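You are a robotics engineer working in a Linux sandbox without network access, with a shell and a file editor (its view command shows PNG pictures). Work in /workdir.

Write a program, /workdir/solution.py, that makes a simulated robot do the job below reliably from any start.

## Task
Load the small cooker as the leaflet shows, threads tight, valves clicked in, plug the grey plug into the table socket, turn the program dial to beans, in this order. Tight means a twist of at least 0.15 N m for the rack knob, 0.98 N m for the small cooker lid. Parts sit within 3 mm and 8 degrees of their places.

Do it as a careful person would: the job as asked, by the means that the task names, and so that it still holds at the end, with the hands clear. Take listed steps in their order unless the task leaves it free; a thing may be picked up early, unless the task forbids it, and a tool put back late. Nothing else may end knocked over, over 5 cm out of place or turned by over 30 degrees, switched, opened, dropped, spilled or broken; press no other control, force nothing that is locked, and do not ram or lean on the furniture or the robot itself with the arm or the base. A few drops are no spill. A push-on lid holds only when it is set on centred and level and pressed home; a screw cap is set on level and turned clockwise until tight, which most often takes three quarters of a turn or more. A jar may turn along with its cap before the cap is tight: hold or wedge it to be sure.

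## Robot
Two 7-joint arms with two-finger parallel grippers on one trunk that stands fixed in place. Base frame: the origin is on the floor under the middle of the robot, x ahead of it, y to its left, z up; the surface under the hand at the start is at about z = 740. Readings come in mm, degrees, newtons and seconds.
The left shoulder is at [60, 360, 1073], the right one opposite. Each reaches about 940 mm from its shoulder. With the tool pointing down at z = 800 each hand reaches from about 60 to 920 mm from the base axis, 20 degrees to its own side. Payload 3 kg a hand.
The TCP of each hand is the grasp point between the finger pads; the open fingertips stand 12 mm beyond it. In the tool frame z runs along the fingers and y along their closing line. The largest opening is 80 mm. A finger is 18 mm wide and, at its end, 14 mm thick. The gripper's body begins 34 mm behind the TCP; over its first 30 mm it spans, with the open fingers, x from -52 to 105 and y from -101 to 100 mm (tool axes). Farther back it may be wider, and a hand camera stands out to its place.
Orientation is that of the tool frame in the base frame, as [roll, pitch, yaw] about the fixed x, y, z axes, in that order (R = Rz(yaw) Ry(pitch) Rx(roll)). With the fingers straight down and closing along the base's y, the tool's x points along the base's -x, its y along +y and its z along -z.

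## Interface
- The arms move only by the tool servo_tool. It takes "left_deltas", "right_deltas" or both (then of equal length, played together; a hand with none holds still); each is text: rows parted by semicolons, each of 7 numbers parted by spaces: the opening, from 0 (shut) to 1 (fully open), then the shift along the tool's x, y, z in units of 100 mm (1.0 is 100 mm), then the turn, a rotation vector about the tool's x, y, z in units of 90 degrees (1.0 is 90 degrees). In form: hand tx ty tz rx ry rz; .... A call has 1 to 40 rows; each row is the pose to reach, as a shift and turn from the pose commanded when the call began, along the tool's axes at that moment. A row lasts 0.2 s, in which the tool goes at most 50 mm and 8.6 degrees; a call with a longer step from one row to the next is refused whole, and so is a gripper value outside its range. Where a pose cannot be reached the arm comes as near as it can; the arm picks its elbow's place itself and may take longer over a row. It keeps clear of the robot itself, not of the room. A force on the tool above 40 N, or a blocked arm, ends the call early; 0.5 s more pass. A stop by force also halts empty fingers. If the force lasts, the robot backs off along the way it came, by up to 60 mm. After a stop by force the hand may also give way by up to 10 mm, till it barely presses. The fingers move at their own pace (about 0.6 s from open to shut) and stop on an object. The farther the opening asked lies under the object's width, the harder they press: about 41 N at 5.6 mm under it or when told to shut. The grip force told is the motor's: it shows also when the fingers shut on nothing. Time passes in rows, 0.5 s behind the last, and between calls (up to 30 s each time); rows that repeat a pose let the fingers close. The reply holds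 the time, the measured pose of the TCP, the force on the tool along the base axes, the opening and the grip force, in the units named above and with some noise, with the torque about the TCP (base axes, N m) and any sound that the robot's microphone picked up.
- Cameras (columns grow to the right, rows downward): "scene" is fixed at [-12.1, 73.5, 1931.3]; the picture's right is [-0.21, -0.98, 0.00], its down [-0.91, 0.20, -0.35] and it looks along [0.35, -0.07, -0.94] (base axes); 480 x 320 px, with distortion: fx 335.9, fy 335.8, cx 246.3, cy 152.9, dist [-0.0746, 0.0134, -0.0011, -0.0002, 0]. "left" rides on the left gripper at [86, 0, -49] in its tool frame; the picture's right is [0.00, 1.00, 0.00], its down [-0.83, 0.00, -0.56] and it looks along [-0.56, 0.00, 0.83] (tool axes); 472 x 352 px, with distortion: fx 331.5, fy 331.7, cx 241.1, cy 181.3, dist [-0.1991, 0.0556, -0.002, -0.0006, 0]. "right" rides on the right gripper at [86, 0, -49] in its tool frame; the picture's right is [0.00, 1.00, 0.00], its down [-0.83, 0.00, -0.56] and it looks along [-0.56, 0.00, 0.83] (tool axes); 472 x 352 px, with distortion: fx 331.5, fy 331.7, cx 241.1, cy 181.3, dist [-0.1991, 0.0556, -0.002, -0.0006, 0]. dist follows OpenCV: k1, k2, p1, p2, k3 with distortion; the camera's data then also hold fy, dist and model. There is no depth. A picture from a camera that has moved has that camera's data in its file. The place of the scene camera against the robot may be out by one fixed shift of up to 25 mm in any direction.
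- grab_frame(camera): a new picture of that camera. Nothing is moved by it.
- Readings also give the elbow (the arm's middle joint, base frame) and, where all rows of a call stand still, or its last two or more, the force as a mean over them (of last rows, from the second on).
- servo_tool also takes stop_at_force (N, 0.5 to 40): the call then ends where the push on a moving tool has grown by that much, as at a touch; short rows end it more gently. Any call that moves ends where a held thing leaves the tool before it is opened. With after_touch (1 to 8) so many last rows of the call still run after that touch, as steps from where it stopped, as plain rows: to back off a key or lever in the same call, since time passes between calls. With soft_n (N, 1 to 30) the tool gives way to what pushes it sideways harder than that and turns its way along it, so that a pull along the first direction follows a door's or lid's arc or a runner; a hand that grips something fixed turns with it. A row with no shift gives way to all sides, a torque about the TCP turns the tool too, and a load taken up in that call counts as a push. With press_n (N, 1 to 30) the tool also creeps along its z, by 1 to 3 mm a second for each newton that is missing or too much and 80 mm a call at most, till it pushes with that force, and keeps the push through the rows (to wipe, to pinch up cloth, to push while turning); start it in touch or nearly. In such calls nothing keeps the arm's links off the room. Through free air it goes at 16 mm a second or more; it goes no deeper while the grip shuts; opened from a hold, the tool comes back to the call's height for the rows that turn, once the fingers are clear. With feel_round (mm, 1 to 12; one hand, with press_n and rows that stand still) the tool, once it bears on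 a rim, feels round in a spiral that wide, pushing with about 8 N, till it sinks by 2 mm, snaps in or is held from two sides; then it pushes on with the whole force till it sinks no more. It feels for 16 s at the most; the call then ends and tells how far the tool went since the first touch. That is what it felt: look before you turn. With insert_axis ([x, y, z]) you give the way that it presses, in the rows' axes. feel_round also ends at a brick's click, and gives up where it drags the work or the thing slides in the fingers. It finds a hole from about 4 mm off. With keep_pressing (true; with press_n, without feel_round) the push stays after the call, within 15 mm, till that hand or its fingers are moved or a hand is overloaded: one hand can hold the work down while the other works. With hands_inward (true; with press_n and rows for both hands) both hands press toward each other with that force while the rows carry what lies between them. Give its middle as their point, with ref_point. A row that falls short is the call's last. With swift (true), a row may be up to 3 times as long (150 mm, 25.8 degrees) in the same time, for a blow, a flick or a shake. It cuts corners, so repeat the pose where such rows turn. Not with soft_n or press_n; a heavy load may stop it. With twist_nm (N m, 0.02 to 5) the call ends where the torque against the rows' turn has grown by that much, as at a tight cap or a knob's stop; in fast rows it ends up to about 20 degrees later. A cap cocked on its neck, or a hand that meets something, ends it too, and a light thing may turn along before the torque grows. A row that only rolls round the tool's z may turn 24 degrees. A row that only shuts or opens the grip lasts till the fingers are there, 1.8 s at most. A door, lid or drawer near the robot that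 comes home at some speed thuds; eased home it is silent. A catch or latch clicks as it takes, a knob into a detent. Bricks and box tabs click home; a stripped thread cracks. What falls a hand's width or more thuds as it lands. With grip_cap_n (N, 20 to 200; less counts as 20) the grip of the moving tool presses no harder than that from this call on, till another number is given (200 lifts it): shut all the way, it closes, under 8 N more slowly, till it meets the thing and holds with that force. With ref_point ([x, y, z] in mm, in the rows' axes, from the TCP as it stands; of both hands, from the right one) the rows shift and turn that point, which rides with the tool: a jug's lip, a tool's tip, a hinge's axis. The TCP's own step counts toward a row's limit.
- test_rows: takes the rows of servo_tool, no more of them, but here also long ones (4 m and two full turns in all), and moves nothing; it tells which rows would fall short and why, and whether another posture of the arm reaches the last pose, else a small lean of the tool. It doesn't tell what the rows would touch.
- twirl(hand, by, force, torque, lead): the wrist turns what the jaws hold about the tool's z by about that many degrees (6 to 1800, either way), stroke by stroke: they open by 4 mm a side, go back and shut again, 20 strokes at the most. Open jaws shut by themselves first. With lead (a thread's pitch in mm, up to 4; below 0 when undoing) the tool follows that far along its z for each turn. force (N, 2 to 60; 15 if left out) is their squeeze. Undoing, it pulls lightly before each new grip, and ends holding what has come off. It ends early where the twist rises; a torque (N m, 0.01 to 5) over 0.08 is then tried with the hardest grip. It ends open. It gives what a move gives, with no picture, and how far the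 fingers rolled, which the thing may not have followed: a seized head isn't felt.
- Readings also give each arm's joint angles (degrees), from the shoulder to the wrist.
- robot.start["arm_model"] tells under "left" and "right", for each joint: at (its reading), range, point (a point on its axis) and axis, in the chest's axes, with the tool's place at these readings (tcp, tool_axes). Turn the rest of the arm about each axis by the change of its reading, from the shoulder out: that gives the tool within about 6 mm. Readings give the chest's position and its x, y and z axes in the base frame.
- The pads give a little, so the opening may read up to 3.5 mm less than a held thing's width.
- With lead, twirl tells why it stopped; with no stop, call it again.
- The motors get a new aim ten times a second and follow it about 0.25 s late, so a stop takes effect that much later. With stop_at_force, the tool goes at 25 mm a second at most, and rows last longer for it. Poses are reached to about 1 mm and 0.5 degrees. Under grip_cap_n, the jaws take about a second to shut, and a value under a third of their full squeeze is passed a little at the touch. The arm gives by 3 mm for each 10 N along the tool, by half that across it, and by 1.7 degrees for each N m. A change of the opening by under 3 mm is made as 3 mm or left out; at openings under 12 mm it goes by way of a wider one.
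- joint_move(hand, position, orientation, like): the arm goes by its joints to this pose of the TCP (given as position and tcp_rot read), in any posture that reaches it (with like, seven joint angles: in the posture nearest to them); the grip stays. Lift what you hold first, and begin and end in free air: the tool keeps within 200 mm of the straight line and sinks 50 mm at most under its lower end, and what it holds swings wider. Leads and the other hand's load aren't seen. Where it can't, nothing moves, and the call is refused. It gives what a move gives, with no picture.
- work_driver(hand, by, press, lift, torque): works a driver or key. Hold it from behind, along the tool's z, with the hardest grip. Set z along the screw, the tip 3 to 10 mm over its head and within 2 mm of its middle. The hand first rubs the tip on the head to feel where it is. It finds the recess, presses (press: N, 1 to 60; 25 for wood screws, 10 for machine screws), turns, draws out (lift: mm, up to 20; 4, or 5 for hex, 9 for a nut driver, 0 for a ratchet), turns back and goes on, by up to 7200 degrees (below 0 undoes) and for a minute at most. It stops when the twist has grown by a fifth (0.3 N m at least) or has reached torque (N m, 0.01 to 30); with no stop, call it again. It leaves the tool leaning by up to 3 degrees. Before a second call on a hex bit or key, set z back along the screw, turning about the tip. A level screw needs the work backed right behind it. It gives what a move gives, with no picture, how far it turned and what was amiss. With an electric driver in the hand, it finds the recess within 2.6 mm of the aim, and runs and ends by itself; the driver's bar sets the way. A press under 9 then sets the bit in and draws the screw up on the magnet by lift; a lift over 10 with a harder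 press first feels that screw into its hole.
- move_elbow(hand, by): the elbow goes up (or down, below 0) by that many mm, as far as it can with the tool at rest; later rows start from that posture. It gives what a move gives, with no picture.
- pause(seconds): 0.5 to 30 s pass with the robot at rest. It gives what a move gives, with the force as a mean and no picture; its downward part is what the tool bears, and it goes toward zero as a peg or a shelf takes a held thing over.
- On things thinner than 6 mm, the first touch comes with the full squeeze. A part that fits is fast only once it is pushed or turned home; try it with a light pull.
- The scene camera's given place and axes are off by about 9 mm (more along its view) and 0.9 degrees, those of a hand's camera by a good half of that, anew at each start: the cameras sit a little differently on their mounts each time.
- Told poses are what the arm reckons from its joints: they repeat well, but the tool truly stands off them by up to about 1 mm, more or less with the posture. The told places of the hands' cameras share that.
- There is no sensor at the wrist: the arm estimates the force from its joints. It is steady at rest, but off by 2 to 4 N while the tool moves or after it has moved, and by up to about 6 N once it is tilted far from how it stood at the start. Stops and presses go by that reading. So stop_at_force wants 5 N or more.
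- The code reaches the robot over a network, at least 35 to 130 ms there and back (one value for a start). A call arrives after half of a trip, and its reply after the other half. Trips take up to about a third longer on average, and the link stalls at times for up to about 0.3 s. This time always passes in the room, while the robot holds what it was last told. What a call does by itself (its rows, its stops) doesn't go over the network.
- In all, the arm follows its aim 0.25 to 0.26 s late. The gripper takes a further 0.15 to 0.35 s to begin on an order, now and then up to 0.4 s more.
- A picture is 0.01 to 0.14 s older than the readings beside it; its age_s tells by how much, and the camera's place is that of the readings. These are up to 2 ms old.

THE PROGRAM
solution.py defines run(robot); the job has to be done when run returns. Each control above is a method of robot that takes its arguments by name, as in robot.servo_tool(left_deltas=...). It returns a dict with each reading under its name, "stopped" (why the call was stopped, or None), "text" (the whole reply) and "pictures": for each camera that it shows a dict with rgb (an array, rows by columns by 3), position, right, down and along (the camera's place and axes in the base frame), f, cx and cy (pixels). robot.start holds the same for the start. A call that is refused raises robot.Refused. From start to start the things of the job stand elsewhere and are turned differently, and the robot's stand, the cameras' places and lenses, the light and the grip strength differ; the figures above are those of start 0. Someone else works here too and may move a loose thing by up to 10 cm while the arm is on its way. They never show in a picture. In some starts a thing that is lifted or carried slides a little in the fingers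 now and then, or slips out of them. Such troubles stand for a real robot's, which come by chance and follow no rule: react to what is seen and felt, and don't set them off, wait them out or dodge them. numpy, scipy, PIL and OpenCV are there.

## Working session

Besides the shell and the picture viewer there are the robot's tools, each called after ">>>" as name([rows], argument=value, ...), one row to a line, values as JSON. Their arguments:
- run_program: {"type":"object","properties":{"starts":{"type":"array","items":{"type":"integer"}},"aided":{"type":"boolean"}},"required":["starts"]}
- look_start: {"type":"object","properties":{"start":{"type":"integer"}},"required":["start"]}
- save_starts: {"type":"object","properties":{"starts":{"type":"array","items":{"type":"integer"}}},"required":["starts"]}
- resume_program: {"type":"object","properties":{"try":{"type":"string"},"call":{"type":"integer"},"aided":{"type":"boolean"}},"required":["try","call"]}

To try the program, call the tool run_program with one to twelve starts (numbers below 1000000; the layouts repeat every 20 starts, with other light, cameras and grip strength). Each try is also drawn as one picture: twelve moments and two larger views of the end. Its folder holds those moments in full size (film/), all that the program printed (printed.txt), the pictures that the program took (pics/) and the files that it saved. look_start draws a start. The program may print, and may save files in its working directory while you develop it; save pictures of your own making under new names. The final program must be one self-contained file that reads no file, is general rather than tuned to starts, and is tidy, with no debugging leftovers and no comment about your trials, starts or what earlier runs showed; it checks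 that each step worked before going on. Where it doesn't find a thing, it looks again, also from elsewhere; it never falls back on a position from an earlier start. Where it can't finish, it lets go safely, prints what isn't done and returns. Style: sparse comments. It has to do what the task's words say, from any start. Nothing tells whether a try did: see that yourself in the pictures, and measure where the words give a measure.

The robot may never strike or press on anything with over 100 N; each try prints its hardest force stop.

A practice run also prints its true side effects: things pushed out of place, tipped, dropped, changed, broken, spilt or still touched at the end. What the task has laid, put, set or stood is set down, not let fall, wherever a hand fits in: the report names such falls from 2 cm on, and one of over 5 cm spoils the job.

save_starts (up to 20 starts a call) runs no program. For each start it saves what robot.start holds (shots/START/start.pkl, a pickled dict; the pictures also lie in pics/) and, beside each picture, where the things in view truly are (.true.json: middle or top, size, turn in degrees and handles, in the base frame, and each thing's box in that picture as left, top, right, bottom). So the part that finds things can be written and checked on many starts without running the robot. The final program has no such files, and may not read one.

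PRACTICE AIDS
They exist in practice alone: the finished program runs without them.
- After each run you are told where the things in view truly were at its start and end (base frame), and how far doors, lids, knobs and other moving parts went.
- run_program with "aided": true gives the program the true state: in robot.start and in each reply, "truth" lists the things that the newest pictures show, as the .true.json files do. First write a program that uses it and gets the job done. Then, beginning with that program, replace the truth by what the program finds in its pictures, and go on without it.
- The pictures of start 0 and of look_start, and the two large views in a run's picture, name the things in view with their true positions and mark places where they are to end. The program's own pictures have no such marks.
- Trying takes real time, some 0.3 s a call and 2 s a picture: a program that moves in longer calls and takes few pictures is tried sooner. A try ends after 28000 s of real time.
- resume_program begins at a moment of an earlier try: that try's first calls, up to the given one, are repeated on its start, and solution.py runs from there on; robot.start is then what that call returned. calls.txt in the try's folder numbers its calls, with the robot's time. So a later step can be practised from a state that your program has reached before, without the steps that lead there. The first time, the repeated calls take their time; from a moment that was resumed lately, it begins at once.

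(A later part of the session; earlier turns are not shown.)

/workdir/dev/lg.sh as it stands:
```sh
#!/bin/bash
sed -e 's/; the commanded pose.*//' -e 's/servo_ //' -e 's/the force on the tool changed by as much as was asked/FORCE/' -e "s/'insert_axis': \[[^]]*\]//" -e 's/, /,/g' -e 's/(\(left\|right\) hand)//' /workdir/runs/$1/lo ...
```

```bash
cd /workdir; cat src/c_sight.py src/c_models.py; cat dev/hooks.py; cat dev/inject.py
```

```text
class Habit:
    """How to look for a thing on the table: the agreement that makes it sure, a ring on which its colour shows,
    the step of the search, the poses in which it may rest and the headings to try once its place is known."""

    def __init__(self, sure, colour, radius, height, pitch, rests=(np.eye(4),), spins=()):
        self.sure, self.colour, self.ring = sure, COLOURS.index(colour), ring(radius, height, 12 if radius else 1)
        self.pitch, self.rests, self.spins = pitch, rests, spins


def ring(radius, height, count):
    a = np.linspace(0, 2 * np.pi, count, endpoint=False)
    return np.c_[radius * np.cos(a), radius * np.sin(a), height + 0 * a]


def on_side(height, middle, lean=90):
    return shift(z=height) @ turn(y=-lean) @ shift(z=-middle)


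def headed(headings, *rests):
    return [turn(z=heading) @ rest for rest in rests or [np.eye(4)] for heading in headings]


# How the small parts lie when they have toppled; the float valve only leans so far that it falls flat.
SIDES = {'knob': [on_side(15.3, 11)], 'steam valve': [on_side(13.5, 12)], 'float valve': [on_side(11.5, 12, 120)],
         'drip cup': [on_side(11.7, 21) @ turn(z=-90), on_side(19.8, 21)]}
HEADSTAND = shift(z=23.6) @ turn(x=180)

HABITS = {
    'cooker': Habit(.35, 'dark', 106, 185, 9, spins=range(0, 360, 5)),
    'leaflet': Habit(.33, 'plain', 20, 200, 10, headed((-8, 0, 8), shift(70))),
    'pot': Habit(.45, 'plain', 95, 140, 8),
    'lid': Habit(.42, 'dark', 95, 40, 8, spins=range(0, 360, 5)),
    'bean pan': Habit(.42, 'blue', 80, 38, 7),
    'rice pan': Habit(.42, 'yellow', 80, 38, 7),
    'rack': Habit(.42, 'plain', 66, 15, 6, spins=range(0, 120, 6)),
    'socket': Habit(.35, 'white', 0, 47, 6, headed((-20, 0, 20))),
    'spoon': Habit(.5, 'white', 12, 7, 7, headed(range(0, 360, 9), on_side(6.7, 32))),
    'block': Habit(.5, 'wood', 10, 15, 4, headed(range(0, 90, 18))),
    'plug': Habit(.37, 'plain', 6, 16, 4, headed(range(0, 360, 20), shift(14))),
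    'knob': Habit(.45, 'red', 6, 14, 4),
    'drip cup': Habit(.5, 'plain', 5, 22, 4, headed(range(0, 180, 18))),
    'steam valve': Habit(.34, 'grey', 6, 14, 4),
    'float valve': Habit(.3, 'red', 0, 7, 3, headed(range(0, 360, 24), on_side(6.5, 17))),
}
# How else a part may rest once it has fallen.
FALLEN = {**{name: headed(range(0, 180, 18), *sides) for name, sides in SIDES.items()}, 'float valve': [np.eye(4), HEADSTAND]}
GLIMPSE = .12  # the least share of a thing's edges that a picture has to show
# How far a fit may shift and turn a thing.
SETTLED, FLAT, AFLOAT, TUMBLED = (1, 1, 0, 0, 0, 2), (8, 8, 0, 0, 0, 10), (8, 8, 8, 0, 0, 10), (10, 10, 10, 20, 20, 20)


def table_grid(pitch, near=None):
    low, high = (vec(100, -900), vec(1200, 900)) if near is None else (near[:2] - 135, near[:2] + 135)
    x, y = np.meshgrid(*(np.arange(a, b, pitch) for a, b in zip(low, high)))
    return np.dstack([x, y, np.full(x.shape, TABLE)])


def table_outline(pictures):
    """The straight edges round the green top, as rows of an outward normal and an offset."""
    grid, green = table_grid(8), 0
    for picture in pictures:
        pixels, inside = picture.project(grid)
        green = np.maximum(green, picture.read(picture.paints[..., -1], pixels) * inside)
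    green = cv2.morphologyEx((green > .6).astype(np.uint8), cv2.MORPH_OPEN, np.ones((5, 5)))
    count, labels = cv2.connectedComponents(green)
    if count < 2:
        raise Failed('the table was not found')
    return ConvexHull(grid[labels == np.bincount(labels[green > 0]).argmax()][:, :2]).equations


def distinct(rated, count, spacing):
    """The best rated poses that lie apart from each other."""
    chosen = []
    for rate, T in sorted(rated, key=lambda pair: -pair[0]):
        if len(chosen) < count and all(norm(place_of(T) - place_of(other)) > spacing for _, other in chosen):
            chosen.append((rate, T))
    return chosen


def scan(picture, name, places, rests, world):
    """Rated poses at which the thing may rest on the table, by one picture."""
    habit = HABITS[name]
    pixels, inside = picture.project(places[:, None] + habit.ring)
    paint = picture.read(cv2.dilate(picture.paints[..., habit.colour].astype(np.float32), np.ones((3, 3))), pixels)
    places = places[(inside.mean(1) > .5) & ((paint * inside).sum(1) > .65 * inside.sum(1))]
    pixels, inside = picture.project(places[:, None] + ring(MODELS[name].size + 15, 0, 12))
    places = places[(picture.read(picture.paints[..., -1], pixels) * inside).sum(1) > 1.5]
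    middles = places + habit.ring.mean(0)
    behind = middles + (middles - picture.eye) * habit.ring[0, 2] / (picture.eye[2] - middles[:, 2:])
    places = places[~world.hides(behind, picture.eye)]
    tiles, rated = np.floor(places[:, :2] / 110) @ vec(1, 100), []
    for tile, rest in itertools.product(set(tiles), rests):
        poses = np.tile(rest, ((tiles == tile).sum(), 1, 1))
        poses[:, :3, 3] += places[tiles == tile]
        typical = poses.mean(0)
        edges, spots = picture.facing(name, typical)
        rates = picture.rate(name, edges[::len(edges) // 70 + 1], spots[::len(spots) // 20 + 1], poses,
                             habit.pitch * picture.scale(place_of(typical)) / 2.2)
        rated += [(rates[i], poses[i]) for i in np.argsort(-rates)[:3] if rates[i] > .05]
    return rated


def agreement(pictures, name, T, world, blur=0.0):
    """How well the pictures agree with the thing standing at T, blurred by so many mm."""
    total = weights = 0
    for picture in pictures:
        edges, spots, share = picture.features(name, T, world)
        if share > GLIMPSE:
            scale = picture.scale(place_of(T))
            total += share ** 2 * scale * picture.rate(name, edges, spots, T[None], blur * scale)[0]
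            weights += share ** 2 * scale
    return total / (weights or 1)


def fitted(pictures, name, T, world, reaches, freedom=FLAT, frame=None):
    unknown = Unknown(name, T, freedom, frame)
    adjust([(picture, unknown) for picture in pictures if picture.features(name, T, world)[2] > GLIMPSE], world, reaches)
    return unknown.pose


def respun(pictures, name, T, world):
    """T turned to the heading that the pictures agree with best."""
    return max([T] + [T @ turn(z=a) for a in HABITS[name].spins if a],
               key=lambda other: agreement(pictures, name, other, world, 4))


def inland(outline, places):
    return -(places[..., :2] @ outline[:, :2].T + outline[:, 2]).max(-1)


def locate(pictures, name, world, outline, near=None, height=0.0, fallen=()):
    """The rate and pose of the best match for the thing on the table, or so high over it."""
    world, habit = world.without(name), HABITS[name]
    places = table_grid(habit.pitch, near)
    places = places[inland(outline, places) > (8 if fallen else -10)] + UP * height
    rated = [pair for picture in pictures
             for pair in distinct(scan(picture, name, places, [*habit.rests, *fallen], world), 6 if fallen else 3, 10)
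             if not fallen or picture.features(name, pair[1], world)[2] > .55]
    rated = [(agreement(pictures, name, T, world, habit.pitch), T) for _, T in distinct(rated, 12, 6)]
    best = 0, None
    for _, T in distinct(rated, 2 if habit.spins else 4, 10):
        T = fitted(pictures, name, T, world, (8, 4))
        if habit.spins:
            T = respun(pictures, name, T, world)
        T = fitted(pictures, name, T, world, (4, 2))
        rate = agreement(pictures, name, T, world)
        if rate > best[0] and world.room_at([T], part_points(name), floor=1000)[0] > (-40 if name == 'leaflet' else -5):
            best = rate, T
    return best


def snapped(picture, name, T, world, span, freedom=FLAT):
    """The pose within span of T at which the thing fits the picture best."""
    edges, spots, _ = picture.features(name, T, world)
    steps = [np.linspace(-span, span, 9) if free else [0] for free in freedom[:3]]
    poses = np.array([shift(*step) @ T for step in itertools.product(*steps)])
    blur = span / 8 * picture.scale(place_of(T))
    best = poses[picture.rate(name, edges, spots[::len(spots) // 30 + 1], poses, blur).argmax()]
    return fitted([picture], name, best, world, (2 + 2 * blur, 3, 2), freedom)


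def calibrate(pictures, cooker):
    """Finds the cameras' errors from several views of the cooker; returns its pose."""
    empty, cameras = World(), list({picture.camera for picture in pictures})
    for span in (30, 14, 8):
        seeming = {picture: snapped(picture, 'cooker', cooker, empty, span, AFLOAT) for picture in pictures
                   if picture.features('cooker', cooker, empty)[2] > .4}
        unknown = Unknown('cooker', put_at(cooker, vec(*cooker[:2, 3], TABLE)), (20, 20, 0, 0, 0, 10))
        sightings = [(picture, unknown) for picture in seeming]
        adjust(sightings, empty, (2,), cameras, seeming)
        adjust(sightings, empty, (4, 2), cameras)
        cooker = respun(pictures, 'cooker', unknown.pose, empty)
    return cooker


CLOSE, FAR = 1, -1
COLOURS = ('any', 'red', 'blue', 'yellow', 'wood', 'white', 'grey', 'dark', 'plain')


class Model:
    """What a thing looks like: points on its edges, each between two faces, and points on its coloured faces."""

    def __init__(self, *pieces):
        (self.points, self.tangents, self.left, self.right, self.sharp, self.sight,
         self.spots, self.normals, self.colours) = (np.concatenate(column) for column in zip(*pieces))
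        self.middle = (self.points.min(0) + self.points.max(0)) / 2
        self.size = norm(self.points - self.middle).max()

    def seen_from(self, eye):
        """Which edge points lie on the outline or on a plain crease, and which spots face the eye."""
        view = unit(eye - self.points)
        a, b = (view * self.left).sum(1), (view * self.right).sum(1)
        edges = ((a * b < 0) | self.sharp & (np.minimum(a, b) > .15)) & (np.abs((view * self.tangents).sum(1)) < .88)
        return edges & (self.sight * (300 - norm(eye - self.middle)) >= 0), (unit(eye - self.spots) * self.normals).sum(1) > .3


def loft(loops, colour='any', pitch=3.0, frame=np.eye(4), sharp=55, caps=(0, 1), sight=0):
    """The skin over closed loops that run anticlockwise, from the bottom up. An end without a cap has no edge;
    sight is CLOSE or FAR for a piece that looks so from there alone."""
    loops = list(carry(frame, np.array(loops, float)))
    middles = [np.tile(loop.mean(0), (len(loop), 1)) for loop in (loops[0], loops[-1])]
    a = np.array(middles[:1] * caps[0] + loops + middles[1:] * caps[1])
    b = np.roll(a, -1, 1)
    normals = unit(np.cross(b[1:] - a[:-1], a[1:] - b[:-1]))
    start, end, left, right = (np.vstack([p.reshape(-1, 3), q.reshape(-1, 3)]) for p, q in [
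        (a[1:-1], a[:-1]), (b[1:-1], a[1:]), (normals[:-1], np.roll(normals, 1, 1)), (normals[1:], normals)])
    bend = (left * right).sum(1)
    counts = np.floor(norm(end - start) / pitch + np.arange(len(start)) * .618 % 1).astype(int) * (bend < .9999)
    i = np.repeat(np.arange(len(start)), counts)
    along = (np.concatenate([np.arange(n) for n in counts]) + .5) / counts[i]
    points = start[i] + (end - start)[i] * along[:, None]

    area = np.cumsum(norm(np.cross(b[1:] - a[:-1], a[1:] - b[:-1])).ravel() / 2)
    k = np.arange(.5, area[-1] / (2.5 * pitch) ** 2 * (colour != 'any'))
    j = np.searchsorted(area, k * (2.5 * pitch) ** 2)
    u, v = (.15 + .7 * (k * f % 1)[:, None] for f in (.755, .57))
    low, high = (p.reshape(-1, 3)[j] * (1 - u) + q.reshape(-1, 3)[j] * u for p, q in [(a[:-1], b[:-1]), (a[1:], b[1:])])
    return (points, unit(end - start)[i], left[i], right[i], bend[i] < np.cos(np.radians(sharp)),
            np.full(len(i), sight), low * (1 - v) + high * v, normals.reshape(-1, 3)[j], np.full(len(j), COLOURS.index(colour)))


def lathe(profile, *style, **options):
    a = np.linspace(0, 2 * np.pi, int(24 + max(r for r, _ in profile) / 2), endpoint=False)
    return loft([np.c_[r * np.cos(a), r * np.sin(a), z + 0 * a] for r, z in profile], *style, **options)


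def oblong(x, y, z, radius=0.0):
    """A level loop round a rectangle, with its corners rounded."""
    corners = [(x[1] - radius, y[1] - radius), (x[0] + radius, y[1] - radius),
               (x[0] + radius, y[0] + radius), (x[1] - radius, y[0] + radius)]
    return [(cx + radius * np.cos(a), cy + radius * np.sin(a), z) for i, (cx, cy) in enumerate(corners)
            for a in np.radians(90 * i + np.linspace(0, 90, 4 if radius else 1))]


def brick(x, y, z, *style, radius=0.0, **options):
    """A box with all its edges rounded."""
    steps = [(1 - np.sin(a), 1 - np.cos(a)) for a in np.radians([0, 45, 90])] if radius else [(0, 0)]
    levels = [(radius * d, z[0] + radius * h) for d, h in steps] + [(radius * d, z[1] - radius * h) for d, h in steps[::-1]]
    return loft([oblong((x[0] + d, x[1] - d), (y[0] + d, y[1] - d), h, radius and radius - d + .01) for d, h in levels],
                *style, **options)


def patch(x, y, *style, **options):
    return loft([oblong(x, y, -.1), oblong(x, y, 0)], *style, **options)


def disc(radius, *style, **options):
    return lathe([(radius, -.1), (radius, 0)], *style, **options)


def holder(frame, x, y, depth):
    inner = both(x - 2), both(y - 2)
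    return loft([oblong(both(x), both(y), -depth), oblong(both(x), both(y), 0), oblong(*inner, 0), oblong(*inner, -1)],
                'dark', 3, frame, caps=(1, 0))


def pan(colour, filling):
    return Model(lathe([(79.4, 5), (81.9, 42), (80.1, 42), (79.1, 30)], colour, 5, caps=OPEN),
                 lathe([(13.6, 28), (13.6, 41), (12.6, 42), (6.4, 42), (6.4, 41)], colour, 2.5, caps=OPEN, sharp=40),
                 lathe([(70, 26), (25, 26)], filling, 8, caps=OPEN))


def cap(colour, radius, height):
    return Model(lathe([(radius - .5, 0), (radius, .5), (radius, height - 2.6), (radius - .8, height - .8),
                        (radius - 2.6, height)], colour, 2))


OPEN = (0, 0)
FACING = turn(y=-90) @ turn(z=-90)
MODELS = {
    'cooker': Model(
        lathe([(114.4, 160), (114.4, 184.8), (97.1, 184.8), (94, 177)], 'dark', 6, caps=OPEN),
        *[brick((116, 138.4), both(26.2), (167.2, 177.3), 'dark', 4, frame=turn(z=a), radius=2) for a in (65, -115)],
        patch(both(50.4), (43, 156), 'plain', 5, shift(-119.2) @ FACING),
        holder(SPOON_HOLDER, 4.8, 29, 47.4), holder(CUP_HOLDER, 23.2, 13.8, 22.7)),
    'dial': Model(brick(both(4.7), both(17.5), (8, 22), 'dark', 2, frame=FACING, radius=1.5),
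                  patch(both(1.8), (1.9, 16.1), 'white', .8, FACING @ shift(z=22.2))),
    'leaflet': Model(patch(both(213), (0, 332), 'plain', 10, LEAFLET @ FACING),
                     patch(both(229), (143, 157), 'any', 10, shift(-96) @ FACING)),
    'socket': Model(
        patch(both(42), (5.8, 88), 'white', 4, FACING), disc(25.6, 'any', 4, FACING @ shift(0, 46.4)),
        brick((10.7, 53.3), both(45.5), (3, 93), 'white', 5, radius=2),
        *[patch((x - 1.4, x + 1.4), (46.7, 54.1), 'any', 1, FACING, sight=CLOSE) for x in both(6.2)],
        disc(2.4, 'any', 1, FACING @ shift(0, 38.4), sight=CLOSE)),
    'block': Model(brick(both(18), both(18), (0, 15.5), 'wood', 2.5), disc(3.9, 'any', 2, shift(z=15.5))),
    'pot': Model(lathe([(99, 138.4), (100.1, 138.9), (100.1, 139.6), (91, 139.6), (91, 134)], 'plain', 6, caps=OPEN),
                 lathe([(93.4, 15), (93.4, 125)], 'any', 8, caps=OPEN)),
    'rack': Model(
        lathe([(69.4, 15.2), (70.4, 15.2), (70.4, 15.5), (61.6, 15.5), (61.6, 15.2), (62.6, 15.2)], 'plain', 5, caps=OPEN),
        *[brick((14, 58), both(4.2), (15.2, 15.5), 'plain', 4, frame=turn(z=a)) for a in (0, 120, 240)],
        lathe([(5.8, 25), (5.8, 96.8), (3.1, 96.8)], 'any', 3, caps=OPEN), lathe([(3.1, 99), (3.1, 110)], 'any', 1.5)),
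    'bean pan': pan('blue', 'dark'),
    'rice pan': pan('yellow', 'any'),
    'knob': cap('red', 15.3, 22),
    'lid': Model(
        lathe([(111.4, 0), (114.4, 0), (114.8, 24), (110.8, 31), (100, 40), (60, 46)], 'dark', 6),
        lathe([(11.3, -10), (11.3, 0), (3.5, 0), (3.5, -1)], 'plain', 1.2, FLOAT_SEAT, caps=OPEN),
        lathe([(4, -11), (4, 0)], 'any', 1.2, STEAM_PIN),
        lathe([(9.2, -38), (9.2, 38)], 'any', 5, LID_HANDLE @ turn(y=90), caps=OPEN)),
    'steam valve': cap('grey', 13.5, 24),
    'float valve': Model(lathe([(2.2, 0), (2.9, .7), (2.9, 9.9)], 'plain', 1.2, caps=(1, 0)),
                         lathe([(6.5, 10.9), (6.5, 22.9), (5.8, 23.6)], 'red', 1.5)),
    'drip cup': Model(loft([oblong(both(x), both(y), z, radius) for x, y, z, radius in [
        (19.8, 11.8, 0, 1.8), (19.8, 11.3, 42.9, 1.8), (19.3, 10.9, 42.9, 1), (19.3, 10.9, 41, 1)]],
        'plain', 2.5, caps=(1, 0))),
    'spoon': Model(loft([oblong(both(x), both(y), z, 1.5) for x, y, z in [
        (2, 13.2, 0), (2, 19.8, 3.5), (2, 25.4, 11), (2, 25.4, 54), (6.7, 8.8, 73.5), (6.7, 8.8, 168.6)]], 'white', 3)),
    'plug': Model(
        brick((-27.4, 0), both(13.4), (0, 24.2), 'plain', 2, radius=3.4, sight=CLOSE),
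        patch((-26.8, -.6), both(13), 'any', 2, shift(z=23), sight=FAR),
        *[brick((2, 15.9), (y - .75, y + .75), (12.4, 21.2), 'any', 2.5) for y in both(6.4)],
        lathe([(2.3, 2), (2.3, 19.8)], 'any', 2, shift(z=4.1) @ turn(y=90), sight=CLOSE),
        lathe([(6, 28), (4.5, 39)], 'plain', 2, shift(z=12) @ turn(y=-90), caps=OPEN)),
}


# ---------------- dev hooks (logging only: the truth is written to the log and never used)
import pickle, time, traceback
np.set_printoptions(precision=1, suppress=True, linewidth=200)
NAMES = {'small cooker': 'cooker', 'small inner pot': 'pot', 'pan rack': 'rack', 'rack knob': 'knob', 'small cooker lid': 'lid', 'rice spoon': 'spoon', 'grey plug': 'plug', 'table socket': 'socket', 'pin block': 'block', 'program dial': 'dial'}
TRUTH = {}; LOG = []; NCALL = [0]; DEV = {'step': 'start', 'fresh': set()}
def note_truth(reply):
    for t in reply.get('truth') or []: TRUTH[NAMES.get(t['name'], t['name'])] = t
def true_pose(name):
    t = TRUTH[name]; c = vec(*t['centre']); yaw = t.get('yaw', 0); foot = shift(c[0], c[1], t.get('foot_top_z', [0])[0])
    lying = turn(y=-90)
    if name == 'cooker': return shift(2, 2) @ foot @ turn(z=yaw + 90)
    if name == 'dial': return shift(c[0] + 7, c[1], 827) @ turn(x=t.get('now', 0) - 120)
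    if name in ('leaflet', 'block'): return shift(c[0], c[1], TABLE)
    if name == 'socket': return shift(c[0] - 11.5, c[1], TABLE)
    if name == 'plug': return foot @ turn(z=yaw + 90) @ shift(7.5)
    if name == 'spoon' and t['tilt'] > 60: return shift(*c) @ turn(z=yaw + 90) @ lying @ shift(z=-85)
    if name == 'float valve' and t['tilt'] > 60: return shift(*c) @ turn(z=yaw + 180) @ lying @ shift(z=-12)
    return foot @ turn(z=yaw)
def say(*a):
    print(*a, file=DEV['log'], flush=True)
def versus(name, T):
    if name not in DEV['fresh'] or T is None or name == 'leaflet': return 'at %s yaw %.0f' % (place_of(T), bearing(T[:3, 0])) if T is not None else ''
    t = TRUTH[name]; R = true_pose(name); m = vec(0, 0, {'float valve': 12, 'spoon': 85}.get(name, 0))
    axis = 2 if lean_of(T) > 45 else 0
    return 'at %s err %s yaw %.1f/%.0f tilt %.1f/%s' % (place_of(T), carry(T, m) - carry(R, m), bearing(T[:3, axis]), bearing(R[:3, axis]), lean_of(T), t.get('tilt'))
_call = Link.call
def call(self, control, **a):
    NCALL[0] += 1; side = a.get('hand') or a.get('camera') or ('left' if 'left_deltas' in a else 'right')
    try: r = _call(self, control, **a)
    except Failed as e: say('#%d' % NCALL[0], side[0], e); raise
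    if control == 'grab_frame':
        note_truth(r); DEV['fresh'] = {NAMES.get(t['name'], t['name']) for t in r.get('truth') or []}; DEV['shot'] = r
    elif control == 'test_rows':
        if 'short' in r['text']: say('#%d test' % NCALL[0], side[0], r['text'][r['text'].find('('):][:150])
    else:
        extra = [l for l in r['text'].split('\n') if l and not l.startswith(('left', 'right', 'chest', 'time_s'))]
        say('#%d t%.0f %s %s %s p%s r%s F%s M%s gap %s q%s %s' % (NCALL[0], r['time_s'], control[:6], side[0], {k: v for k, v in a.items() if not k.endswith('deltas') and k not in ('hand', 'position', 'orientation', 'like', 'insert_axis')} or '', r[side + '_position'], r[side + '_tcp_rot'], r[side + '_contact_force'], r[side + '_moment'], r[side + '_finger_gap'], np.round(r[side + '_joint angles']).astype(int).tolist(), ' | '.join(extra)))
    return r
Link.call = call
def hook(cls, name):
    def deco(f):
        old = getattr(cls, name); setattr(cls, name, lambda self, *a, **k: f(old, self, *a, **k))
    return deco
@hook(Sight, 'look')
def _(old, s, arm):
    p = old(s, arm); r = DEV['shot']; p.file = name = '%03d_%s' % (NCALL[0], DEV['step'][:5].strip())
    pickle.dump(dict(pic=r['pictures'][arm.side], pose=arm.pose, gap=arm.gap, truth=r.get('truth'), side=arm.side, world=dict(s.world), error=s.cameras[arm].error.copy(), load=arm.load, in_hand=arm.in_hand), open(name + '.pkl', 'wb'))
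    say('   look', name, arm.side[0]); return p
@hook(Sight, 'survey')
def _(old, s):
    t = time.time(); c = time.process_time(); old(s); DEV['fresh'] = set(TRUTH)
    say('SURVEY real %.0f cpu %.0f' % (time.time() - t, time.process_time() - c), [c.error for c in s.cameras.values()], 'missing', [k for k in HABITS if k not in s.world])
    for k in HABITS:
        if k in s.world: say('   ', k, versus(k, s.world[k]))
    pickle.dump((dict(s.world), s.outline), open('survey.pkl', 'wb'))
@hook(Sight, 'refit')
def _(old, s, pictures, name, T, *a):
    r = old(s, pictures, name, T, *a); F = s.world[name] if r else T
    say('   REFIT', name, r, 'rate %.2f share %.2f moved %s' % (agreement(pictures, name, F, s.world), max([p.features(name, F, s.world)[2] for p in pictures] + [0]), place_of(F) - place_of(T)), versus(name, F)); return r
_locate = locate
def locate(pictures, name, *a, **k):
    r = _locate(pictures, name, *a, **k); say('   LOCATE', name, '%.2f' % r[0], versus(name, r[1]) if DEV['step'] != 'survey' else ''); return r
@hook(Sight, 'search')
def _(old, s, name, near=None):
    say('SEARCH', name, near); old(s, name, near)
@hook(Sight, 'dial_angle')
def _(old, s, p):
    a = old(s, p); say('   DIAL %.1f rate %.2f' % (a, agreement([p], 'dial', s.world['dial'], s.world)), TRUTH.get('dial', {}).get('now')); return a
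@hook(Handler, 'take')
def _(old, s, name, p):
    say('PLAN', name, p.arm.side, '%.1f' % p.cost, place_of(p.take), place_of(p.leave), round(180 - lean_of(p.take))); r = old(s, name, p)
    if not r: say('TAKE FAILED')
    return r
_init = Failed.__init__
def _finit(s, *a):
    _init(s, *a)
    if 'log' in DEV: say('FAILURE', *a); print('retry', DEV['step'], *a)
Failed.__init__ = _finit
@hook(Sight, 'gauge')
def _(old, s, arm, name):
    r = old(s, arm, name); names = sorted({'pot', name}); c = place_of(s.world['cooker']); t = place_of(true_pose('cooker')) if TRUTH else c
    say('   GAUGE', r, *['%s %s true %s' % (n, (place_of(s.world[n]) - c)[:2], (place_of(true_pose(n)) - t)[:2] if n in TRUTH else '') for n in names]); return r
@hook(Job, 'attempt')
def _(old, s, name, step):
    DEV['step'] = name; say('STEP', name, 'real %.0f cpu %.0f' % (time.time() - DEV['t0'], time.process_time())); old(s, name, step)
def run(robot):
    DEV['log'] = open('log.txt', 'w'); DEV['t0'] = time.time()
    try: Job(robot).run()
    except Exception: say(traceback.format_exc()); raise
    say('END real %.0f cpu %.0f' % (time.time() - DEV['t0'], time.process_time()))
_uneven = unevenness
def unevenness(picture, name, T):
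    u = _uneven(picture, name, T); say('   UNEVEN %.2f' % u); return u
@hook(Sight, 'study')
def _(old, s, name, guess):
    r = old(s, name, guess); t = TRUTH.get(name, {})
    say('STUDY', name, r, *(['mid', middle_of(name, s.world[name]), 'lean %.0f axis %.0f' % (lean_of(s.world[name]), bearing(s.world[name][:3, 2]))] if r else []), 'true', t.get('centre'), t.get('yaw'), t.get('tilt')); return r
@hook(Sight, 'sight_spoon')
def _(old, s, arm, goal):
    r = old(s, arm, goal); t = TRUTH.get('spoon')
    say('   SPOON', r, 'lean %.1f' % rotvec_of(inverse(goal) @ s.world['spoon'])[1], carry(inverse(goal), middle_of('spoon', s.world['spoon'])), 'true', *([carry(inverse(goal), vec(*t['centre'])), t['tilt']] if t else [])); return r
_propped = propped
def propped(*a):
    r = _propped(*a); say('   PROPPED %.2f lean %.0f' % (r[0], lean_of(r[1]))); return r
@hook(Handler, 'plucking')
def _(old, s, name):
    say('PLUCK', name); return old(s, name)
# dev only: lets each small part fall once during its first carry, to exercise the recovery
INJ = {}
@hook(Handler, 'take')
def _(old, s, name, p):
    if 'rng' not in INJ:
        INJ['rng'] = rng = np.random.default_rng(int(place_of(s.world['cooker']).sum() * 100))
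        INJ['todo'] = {n: rng.uniform(60, 380) for n in ('knob', 'steam valve', 'float valve', 'drip cup', 'spoon', 'plug') if rng.random() < .75}
    INJ['gone'] = 0
    return old(s, name, p)
@hook(Arm, 'play')
def _(old, arm, poses, **options):
    if arm.load in INJ.get('todo', ()) and arm.opening == 0 and not options:
        last = arm.pose
        for i, T in enumerate(poses):
            INJ['gone'] += norm(place_of(T) - place_of(last)); last = T
            if INJ['gone'] > INJ['todo'][arm.load]:
                name = arm.load; del INJ['todo'][name]
                old(arm, poses[:i + 1]); say('DROP', name, middle_of(name, arm.load_pose))
                arm.opening = arm.width + 12; old(arm, [arm.pose] * 3); arm.opening = 0; old(arm, [arm.pose] * 3)
                raise Failed('not dropped')
    return old(arm, poses, **options)
```

```bash
cd /workdir; cat src/a_geometry.py | sed -n 1,268p
```

```text
"""Loads the small cooker as its leaflet shows, plugs it in and sets its dial to beans.

Lengths are in mm and angles in degrees. A pose is a 4 x 4 matrix in the base frame. A part's own frame has
its origin in the middle of its foot and z pointing up when the part stands as it does in the cooker.
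"""
import itertools

import cv2
import numpy as np
from scipy.spatial import ConvexHull
from scipy.spatial.transform import Rotation

TABLE = 740.0
CRUISE = TABLE + 160  # no loose thing on the table reaches this high


class Failed(Exception):
    """A step did not work."""


def vec(*values):
    return np.array(values, float)


UP, DOWN = vec(0, 0, 1), vec(0, 0, -1)


def norm(v):
    return np.linalg.norm(v, axis=-1)


def unit(v):
    return v / (norm(v)[..., None] + 1e-12)


def wrap(angle):
    return (angle + 180) % 360 - 180


def bearing(v):
    return np.degrees(np.arctan2(v[..., 1], v[..., 0]))


def shift(x=0.0, y=0.0, z=0.0):
    T = np.eye(4)
    T[:3, 3] = x, y, z
    return T


def turn(x=0.0, y=0.0, z=0.0):
    T = np.eye(4)
    T[:3, :3] = Rotation.from_rotvec([x, y, z], degrees=True).as_matrix()
    return T


def inverse(T):
    return np.linalg.inv(T)


def place_of(T):
    return T[:3, 3].copy()


def rotvec_of(T):
    return Rotation.from_matrix(T[:3, :3]).as_rotvec(degrees=True)


def lean_of(T):
    return np.degrees(np.arccos(np.clip(T[2, 2], -1, 1)))


def lies(T):
    return 45 < lean_of(T) < 135


def carry(T, points):
    return points @ T[:3, :3].T + T[:3, 3]


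def put_at(T, place):
    return shift(*(place - place_of(T))) @ T


def apart(A, B):
    """The distance between two poses, with 2 mm for each degree."""
    return norm(place_of(A) - place_of(B)) + 2 * norm(rotvec_of(inverse(A) @ B))


def about(frame, move, T):
    return frame @ move @ inverse(frame) @ T


def pointing(yaw=0.0, pitch=0.0):
    """Fingers down and the camera on the -x side, the fingers then swung towards +x by pitch, all turned by yaw."""
    return turn(z=yaw) @ turn(y=180 - pitch)


def heading_change(A, B):
    q = Rotation.from_matrix(B[:3, :3] @ A[:3, :3].T).as_quat()
    return wrap(2 * np.degrees(np.arctan2(q[2], q[3])))


def between(A, B, step, angle, spin=0):
    """Poses after A up to B in even steps; spin adds whole turns about the upright."""
    yaw = heading_change(A, B)
    swing = rotvec_of(turn(z=-yaw) @ B @ inverse(A))
    yaw += 360 * spin
    way = place_of(B) - place_of(A)
    count = int(max(1, np.ceil(norm(way) / step), np.ceil(np.hypot(yaw, norm(swing)) / angle)))
    return [put_at(turn(z=yaw * f) @ turn(*swing * f) @ A, place_of(A) + way * f)
            for f in np.arange(1, count + 1) / count]


def crossing(start, way, half):
    """The fractions of way, between 0 and 1, at which a stretch enters and leaves the span from -half to half."""
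    way = np.where(np.abs(way) < 1e-9, 1e-9, way)
    a, b = (-half - start) / way, (half - start) / way
    return np.maximum(np.minimum(a, b), 0), np.minimum(np.maximum(a, b), 1)


class Box:
    def __init__(self, x, y, z, frame=np.eye(4)):
        low, high = np.array([x, y, z], float).T
        self.frame, self.half = frame @ shift(*(low + high) / 2), (high - low) / 2
        self.radius = norm(self.half)

    def distance(self, local):
        d = np.abs(local) - self.half
        return norm(np.maximum(d, 0)) + np.minimum(d.max(-1), 0)

    def skin(self, pitch):
        axes = [np.linspace(-h, h, int(np.ceil(2 * h / pitch)) + 1) for h in self.half]
        grid = np.stack(np.meshgrid(*axes), -1).reshape(-1, 3)
        return carry(self.frame, grid[self.distance(grid) > -1e-6])

    def hides(self, start, way):
        """Whether the stretches from start along way, in the solid's own frame, pass through it."""
        first, last = crossing(start, way, np.maximum(self.half - 2.5, .1))
        return first.max(-1) < last.min(-1)


class Tube:
    def __init__(self, outer, z, inner=None, frame=np.eye(4)):
        self.frame, self.outer, self.inner = frame @ shift(z=sum(z) / 2), outer, inner
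        self.half = (z[1] - z[0]) / 2
        self.radius = np.hypot(outer, self.half)

    def distance(self, local):
        r = np.hypot(local[..., 0], local[..., 1])
        across = r - self.outer if self.inner is None else np.maximum(r - self.outer, self.inner - r)
        along = np.abs(local[..., 2]) - self.half
        return np.hypot(np.maximum(across, 0), np.maximum(along, 0)) + np.minimum(np.maximum(across, along), 0)

    def skin(self, pitch):
        a = np.linspace(0, 2 * np.pi, max(8, int(2 * np.pi * self.outer / pitch)), endpoint=False)
        heights = np.linspace(-self.half, self.half, int(np.ceil(2 * self.half / pitch)) + 1)
        return carry(self.frame, np.vstack([np.c_[self.outer * np.cos(a), self.outer * np.sin(a), 0 * a + z]
                                            for z in heights]))

    def hides(self, start, way):
        first, last = crossing(start[:, 2], way[:, 2], self.half - 1.5)
        start, way = start[:, :2], way[:, :2]
        closest = np.clip(-(start * way).sum(1) / ((way * way).sum(1) + 1e-9), first, last)
        least, *ends = (norm(start + way * t[:, None]) for t in (closest, first, last))
        return (first < last) & (least < self.outer - 2.5) & (np.maximum(*ends) > (self.inner or -3) + 2.5)


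def both(half):
    return -half, half


# Places on the cooker (panel towards -x), on the lid (handle along x) and on the socket (face towards -x).
RIM = 185.0
CUP_HOLDER = turn(z=-62) @ shift(133.9, -.2, 134) @ turn(z=90)
SPOON_HOLDER = turn(z=118) @ shift(134.2, .3, 129.6)
DIAL = shift(-118.5, 0, 87)
FLOAT_SEAT = shift(-40.8, 55.5, 56.5)
STEAM_PIN = shift(35.3, 57, 59.8)
LID_HANDLE = shift(0, -11.8, 81.5)
LEAFLET = shift(-99, 0, 160) @ turn(y=36)

SHAPES = {
    'robot': [Tube(80, (0, 420), None, shift(60, y, TABLE)) for y in both(360)],
    'cooker': [Tube(115, (0, RIM), 93), Tube(100, (0, 60)), Box((-121, -100), both(54), (40, 162)),
               Box((110, 139), both(29), (166, 183), turn(z=65)), Box((110, 139), both(29), (166, 183), turn(z=-115)),
               Box((-25, 6), both(29), (-45, 0), SPOON_HOLDER), Box(both(24), (-16, 25), (-28, 0), CUP_HOLDER)],
    'dial': [Tube(19, (0, 23), None, turn(y=-90))],
    'leaflet': [Box((-97, 100), both(230), (145, 159)), Box((-88, 100), both(223), (0, 145)),
                Box((100, 200), both(900), (0, 900)),
                Box((0, 90), both(213), (0, 332), LEAFLET)],
    'socket': [Box((0, 10), both(43), (4, 89)), Box((10, 54), both(46), (0, 93))],
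    'block': [Box(both(18), both(18), (0, 16))],
    'pot': [Tube(93, (0, 140), 90), Tube(100, (137, 140), 90)],
    'rack': [Tube(71, (0, 17)), Tube(6, (0, 100)), Tube(3, (100, 112))],
    'bean pan': [Tube(82, (0, 42), 79), Tube(82, (0, 26)), Tube(13, (0, 42))],
    'rice pan': [Tube(82, (0, 42), 79), Tube(82, (0, 26)), Tube(13, (0, 42))],
    'knob': [Tube(15, (0, 22))],
    'lid': [Tube(115, (0, 28)), Tube(103, (0, 40)), Tube(88, (0, 47)), Box(both(72), both(11), (-40, 11), LID_HANDLE),
            Tube(11, (-12, 0), None, FLOAT_SEAT), Tube(4, (-15, 0), None, STEAM_PIN)],
    'steam valve': [Tube(13.5, (0, 24))],
    'float valve': [Tube(3.5, (0, 10)), Tube(7, (10, 24))],
    'drip cup': [Box(both(20), both(12), (0, 42))],
    'spoon': [Box(both(2), both(25), (0, 66)), Box(both(7), both(9), (66, 170))],
    'plug': [Box((-27, 0), both(13.5), (0, 24)), Box((0, 21), both(7), (2, 19)), Box((-42, -27), both(6), (6, 18))],
}

HAND = np.vstack([solid.skin(pitch) for solid, pitch in [
    (Box(both(18), both(93), (-40, -34)), 12), (Box(both(22), both(101), (-70, -43)), 14),
    (Box(both(31), both(101), (-100, -80)), 20), (Box(both(30), both(90), (-145, -107)), 22),
    (Box((72, 104), both(14), (-84, -49)), 14), (Box((30, 88), both(15), (-100, -72)), 20),
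    (Box((-52, -27), both(15), (-82, -47)), 13), (Tube(46, (-280, -107)), 25)]])
FINGER = np.vstack([Box(both(9), (0, 14), (-8, 12)).skin(7), Box(both(10), (3, 20), (-18, -12)).skin(9),
                    Box(both(11), (5, 26), (-34, -22)).skin(11)])


def finger_points(gap):
    finger = FINGER + vec(0, gap / 2, 0)
    return np.vstack([finger, finger * vec(1, -1, 1)])


def hand_points(gap):
    return np.vstack([HAND, finger_points(gap)])


def part_points(name):
    return np.vstack([solid.skin(max(6, solid.radius / 6)) for solid in SHAPES[name]])


def hidden(solids, points, eye):
    result, sight = np.zeros(len(points), bool), eye - points
    rays = unit(sight)
    for T, solid in solids:
        frame = T @ solid.frame
        towards = eye - frame[:3, 3]
        if len(points) and towards @ towards - (rays @ towards).max() ** 2 < solid.radius ** 2:
            result |= solid.hides((points - frame[:3, 3]) @ frame[:3, :3], sight @ frame[:3, :3])
    return result


class World(dict):
    """The poses of the things found so far, by name."""

    def room(self, points, skip=(), floor=0.0, far=60.0):
        """The least distance, up to far, from each set of points to the things and to the table less floor."""
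        least = np.minimum(points[..., 2].min(-1) - TABLE + floor, far)
        low, high = points.min(-2), points.max(-2)
        for name, T in self.items():
            for solid in SHAPES[name] if name not in skip else ():
                frame = T @ solid.frame
                middle = frame[:3, 3]
                near = norm(np.clip(middle, low, high) - middle) - solid.radius < least
                if near.any():
                    local = (points[near] - middle) @ frame[:3, :3]
                    least[near] = np.minimum(least[near], solid.distance(local).min(-1))
        return least

    def without(self, *names):
        return World({name: T for name, T in self.items() if name not in names})

    def hides(self, points, eye):
        """Which of the points cannot be seen from eye for the things in the way."""
        return hidden([(T, solid) for name, T in self.items() for solid in SHAPES[name]], points, eye)

    def room_at(self, poses, points, skip=(), floor=0.0):
        poses = np.array(poses)
        chunks = np.array_split(poses, len(poses) // 200 + 1)
        return np.concatenate([self.room(points @ c[:, :3, :3].transpose(0, 2, 1) + c[:, None, :3, 3], skip, floor)
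                               for c in chunks])
```

```bash
cd /workdir; dev/lg.sh 025_start96 220 | awk '/STEP bean/{p=1} p' | head -50; ls; cat dev/t45.py
```

```text
STEP bean pan real 463 cpu 70
PLAN bean pan left 11.4 [702.6 452.5 785.5] [ 589.4 -128.3  908.5] 0
#130 t237 r  p[398.7,-599.8,1150.9] r[179.8,0.1,144.8] F[0.1,-1.2,0.3] M[-0.08,0.0,-0.14] gap 79.9 q[-8,-28,-23,133,-11,74,10] 
#131 t238 r  p[400.1,-600.1,1149.7] r[-179.8,-0.2,144.9] F[-0.1,-0.9,-0.1] M[-0.15,0.16,-0.13] gap 79.9 q[-8,-28,-23,133,-11,74,10] 
#133 t242 l  p[702.0,452.5,905.7] r[179.9,-0.2,134.9] F[-1.2,-1.7,0.2] M[0.01,-0.05,0.1] gap 55.0 q[5,29,-14,104,9,48,-59] 
   look 134_bean l
   REFIT bean pan True rate 0.85 share 0.94 moved [-0.2 -0.3  0. ] at [702.5 452.2 740. ] err [ 0.5 -1.8  0. ] yaw -0.0/95 tilt 0.0/0
#135 t243 l  p[702.8,452.3,816.9] r[-179.7,0.1,135.0] F[0.4,-0.8,0.7] M[-0.02,0.09,0.12] gap 55.0 q[2,38,-11,104,12,39,-60] 
#136 t246 l {'stop_at_force': 9} p[702.8,451.7,786.2] r[179.8,0.0,135.0] F[-2.3,-0.7,1.2] M[0.01,-0.27,0.17] gap 55.0 q[3,42,-12,103,13,36,-61] 
#137 t248 l {'grip_cap_n': 200} p[702.8,451.8,786.2] r[179.9,0.0,134.8] F[-2.0,-1.0,1.3] M[0.21,-0.31,0.12] gap 25.0 q[3,42,-12,103,13,36,-62] 
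#138 t250 l  p[702.5,451.6,845.9] r[179.8,0.0,134.9] F[-2.2,-0.9,-4.0] M[0.08,-0.24,0.04] gap 24.7 q[4,35,-13,104,11,42,-60] 
#140 t255 l  p[590.7,-129.4,1019.6] r[180.0,0.3,135.1] F[-0.8,-0.7,0.9] M[-0.01,-0.04,0.1] gap 0.0 q[41,34,2,77,-1,68,-2] stopped in row 21 : the held thing left the tool
FAILURE the bean pan slipped in the hand
#141 t256 l  p[590.7,-129.2,1019.5] r[180.0,0.2,135.1] F[-1.3,-0.2,1.3] M[-0.05,-0.12,0.05] gap 0.0 q[41,34,2,77,-1,68,-2] 
#142 t258 l  p[590.7,-129.2,1019.5] r[180.0,0.2,135.1] F[-1.3,-0.2,1.3] M[-0.04,-0.13,0.05] gap 59.8 q[41,34,2,77,-1,68,-2] 
#143 t259 l  p[590.5,-128.7,1080.1] r[180.0,0.2,135.1] F[-1.1,-0.8,0.8] M[-0.01,-0.12,-0.04] gap 59.8 q[41,33,2,71,-1,76,-2] 
#145 t264 l  p[400.2,599.5,1148.4] r[-179.8,0.0,-145.0] F[-0.7,-0.2,-0.7] M[-0.16,-0.03,0.09] gap 59.8 q[2,-31,-32,133,-16,75,14] 
#146 t264 l  p[400.0,600.4,1150.5] r[-179.9,0.0,-145.1] F[-0.9,-1.2,-0.8] M[-0.05,-0.07,0.05] gap 59.8 q[2,-31,-32,133,-16,75,14] 
#148 t269 r  p[625.6,-252.3,1132.1] r[-180.0,-4.0,-86.9] F[0.2,-1.4,0.3] M[0.11,0.02,-0.05] gap 79.9 q[23,3,-11,106,-4,72,-80] 
   look 149_bean r
#151 t274 r  p[534.2,-47.6,1138.2] r[-180.0,-14.0,143.3] F[0.4,-2.3,1.4] M[0.04,0.07,-0.38] gap 79.9 q[33,5,-4,102,13,79,62] 
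   look 152_bean r
   REFIT cooker True rate 0.58 share 0.87 moved [-0.3  0.3  0. ] at [ 589.8 -125.2  740. ] err [-0.2 -1.2  0. ] yaw 0.1/0 tilt 0.0/0
SEARCH bean pan [ 590.4 -128.9  998. ]
#154 t276 r  p[580.7,-123.5,1074.4] r[180.0,-24.3,149.7] F[-1.0,-0.8,-0.6] M[-0.07,-0.08,-0.36] gap 79.9 q[29,14,-12,99,20,85,42] 
   look 155_bean r
#157 t278 r  p[519.2,-124.1,1189.4] r[180.0,-24.2,149.7] F[0.9,-1.3,-1.4] M[-0.07,0.22,-0.37] gap 79.9 q[30,1,-10,99,19,96,49] 
#158 t281 joint_ r  p[519.8,13.8,1189.6] r[179.9,1.0,89.7] F[0.5,-0.7,0.7] M[-0.03,0.18,-0.19] gap 79.9 q[109,33,-90,92,32,89,108] 
#160 t283 r  p[590.7,13.5,1040.2] r[-179.8,1.2,90.4] F[-0.5,-0.2,0.7] M[0.01,-0.19,-0.11] gap 79.9 q[91,43,-73,94,41,76,100] 
   look 161_bean r
   LOCATE bean pan 0.00 
#163 t288 r  p[478.7,-96.6,1185.3] r[179.9,-28.9,-140.2] F[0.8,-0.5,0.1] M[-0.03,0.13,-0.27] gap 79.9 q[86,15,-60,89,5,112,-15] 
   look 164_bean r
#166 t291 r  p[481.0,-144.5,1195.3] r[179.7,-4.0,170.3] F[-0.1,-0.2,-0.3] M[-0.11,-0.01,-0.17] gap 79.9 q[83,-23,-48,115,-14,84,49] 
   look 167_bean r
#169 t294 r  p[483.1,-445.5,1200.0] r[-179.8,-1.0,-170.1] F[0.0,-0.1,0.8] M[-0.25,0.06,-0.22] gap 79.9 q[68,-51,-53,120,-38,96,14] 
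   look 170_bean r
#172 t296 r  p[484.2,-459.0,1181.5] r[-179.8,-34.2,179.9] F[-0.3,-1.0,0.7] M[-0.09,0.02,-0.33] gap 79.9 q[89,-28,-83,99,-22,120,11] 
   look 173_bean r
   LOCATE bean pan 0.00 
#175 t299 r  p[399.7,-600.7,1149.9] r[179.7,0.1,145.0] F[0.0,-0.4,1.7] M[-0.15,0.05,-0.18] gap 79.9 q[38,-53,-54,130,-40,89,35] 
#177 t303 l  p[480.4,96.1,1183.6] r[-179.9,-29.1,140.1] F[-3.0,-2.4,-0.8] M[0.18,-0.26,-0.11] gap 79.7 q[34,8,0,89,-3,112,-7] 
#178 t304 l  p[480.0,98.1,1185.1] r[-179.9,-29.1,140.1] F[-3.7,-2.0,-1.7] M[0.2,-0.37,-0.16] gap 79.7 q[34,8,0,89,-3,112,-7] 
   look 179_bean l
#181 t306 l  p[480.8,143.9,1195.8] r[-179.9,-3.9,-170.2] F[-3.2,-1.9,-0.5] M[0.13,-0.47,0.06] gap 79.7 q[32,-14,-6,115,1,82,37] 
   look 182_bean l
#184 t309 l  p[483.8,445.7,1200.6] r[179.6,-1.2,170.0] F[-0.1,0.2,-0.3] M[-0.17,0.0,0.13] gap 79.7 q[23,-26,-28,122,-12,82,-10] 
#185 t310 l  p[484.1,444.3,1199.8] r[180.0,-1.0,170.0] F[-1.1,-0.7,-0.1] M[-0.08,-0.13,0.12] gap 79.7 q[23,-26,-28,123,-12,82,-10] 
   look 186_bean l
#188 t312 l  p[483.8,460.5,1180.7] r[-179.8,-34.0,179.9] F[-1.1,-0.3,-0.6] M[-0.01,-0.07,0.2] gap 79.7 q[20,0,-31,100,-6,113,-11] 
__pycache__
dev
pics
runs
shots
solution.py
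src
start0
tmp
truth_all.txt
import re, sys, glob, os, numpy as np
n = 0; tot = 0
for pat in sys.argv[1:]:
  for d in sorted(glob.glob('/workdir/runs/%s_start*' % pat)):
    if not os.path.exists(d + '/log.txt'): continue
    take = None; n += 1; lifts = 0; out = []; inj = False; C = None
    for l in open(d + '/log.txt'):
        if l.startswith('    cooker'): C = [float(v) for v in re.search(r'at \[([^\]]*)\]', l).group(1).split()][:2]
        if l.startswith('STEP'): step = l.split(' real')[0][5:]
        if l.startswith('DROP'): inj = True
        if l.startswith('PLAN'): what = l.split(' left')[0].split(' right')[0][5:]; inj = False
        m = re.search(r' t(\d+) .* p\[([^\]]*)\]', l)
        if not m: continue
        p = np.array([float(v) for v in m.group(2).split(',')]); t = int(m.group(1))
        if "'grip_cap_n'" in l and step not in ('dial', 'centring'): take = p; t0 = t; lifts += 1; tot += 1
        if 'left the tool' in l and not inj: print(d[-11:], '%-11s' % what, '#%2d' % lifts, 'dt %2d' % (t - t0), 'up %3.0f' % (p - take)[2], 'across %3.0f' % np.hypot(*(p - take)[:2]), 'r %3.0f' % (np.hypot(*(p[:2] - C)) if C else -1), re.search(r'row \d+', l).group(0))
print(n, tot)
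```

```bash
cd /workdir; sed -i 's/take = None; n += 1;/take = None; step = what = None; n += 1;/' dev/t45.py; python dev/t45.py '01?' '02?' 2>&1 | tail -80
```

```text
/011_start1 spoon       # 9 dt  8 up 252 across 651 r  -1 row 24
015_start40 lid         # 7 dt 37 up 244 across 328 r  32 row 3
015_start46 rack        # 2 dt  2 up  54 across   1 r 288 row 6
015_start49 rice pan    # 5 dt  4 up 160 across 109 r 478 row 6
016_start52 spoon       #13 dt  5 up 341 across   1 r 356 row 7
016_start54 rack        # 2 dt  2 up  57 across   0 r 283 row 6
016_start54 rice pan    # 6 dt  4 up 144 across   1 r 465 row 3
016_start57 rack        # 2 dt  2 up  54 across   0 r 324 row 6
016_start57 bean pan    # 4 dt  5 up 241 across 252 r 266 row 11
017_start57 bean pan    # 3 dt  1 up  61 across   0 r 519 row 7
017_start63 spoon       #12 dt  2 up  54 across   1 r 552 row 6
017_start63 spoon       #13 dt  4 up 229 across   1 r 548 row 4
020_start67 bean pan    # 4 dt  6 up 241 across 199 r 325 row 9
020_start67 steam valve # 9 dt  3 up 258 across   1 r 278 row 5
020_start68 bean pan    # 3 dt  3 up 144 across   1 r 577 row 3
020_start69 lid         # 9 dt 68 up 252 across 407 r  14 row 2
020_start72 spoon       #13 dt  5 up 154 across 186 r 350 row 9
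021_start76 steam valve # 4 dt  2 up  60 across   0 r 300 row 7
022_start78 rice pan    # 5 dt  4 up 282 across 138 r 403 row 9
022_start80 pot         # 1 dt 19 up 193 across 277 r  97 row 5
022_start83 rack        # 2 dt  2 up  60 across   1 r 299 row 7
022_start83 bean pan    # 4 dt  2 up  59 across   0 r 575 row 6
022_start83 steam valve #11 dt  4 up 209 across   0 r 274 row 4
022_start84 drip cup    #14 dt  4 up 217 across   1 r 242 row 4
022_start84 spoon       #16 dt  2 up  61 across   1 r 529 row 7
024_start86 bean pan    # 3 dt  2 up  60 across   1 r 482 row 7
024_start90 drip cup    #11 dt  2 up  43 across  43 r 211 row 7
024_start92 spoon       #14 dt  2 up  59 across   1 r 356 row 7
024_start94 bean pan    # 3 dt  4 up 238 across   5 r 495 row 6
024_start94 rice pan    # 5 dt  2 up  60 across   0 r 547 row 7
024_start94 float valve #13 dt  8 up 115 across  96 r 260 row 23
025_start86 lid         # 6 dt  1 up  54 across   0 r 349 row 6
025_start87 rack        # 2 dt  4 up 280 across  27 r 282 row 6
025_start87 rack        # 3 dt  2 up  53 across   1 r 308 row 6
025_start87 bean pan    # 5 dt  2 up  54 across   1 r 524 row 6
025_start87 drip cup    #12 dt  4 up 152 across  45 r 213 row 3
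025_start90 rice pan    # 4 dt  2 up  59 across   1 r 491 row 7
025_start90 float valve # 9 dt  1 up  59 across   1 r 227 row 7
025_start90 float valve #10 dt  1 up  50 across   0 r 243 row 6
025_start94 drip cup    #12 dt  4 up 150 across   0 r 217 row 3
025_start96 bean pan    # 4 dt  7 up 233 across 592 r   5 row 21
025_start98 rice pan    # 5 dt  3 up 280 across  14 r 528 row 6
108 1080
```

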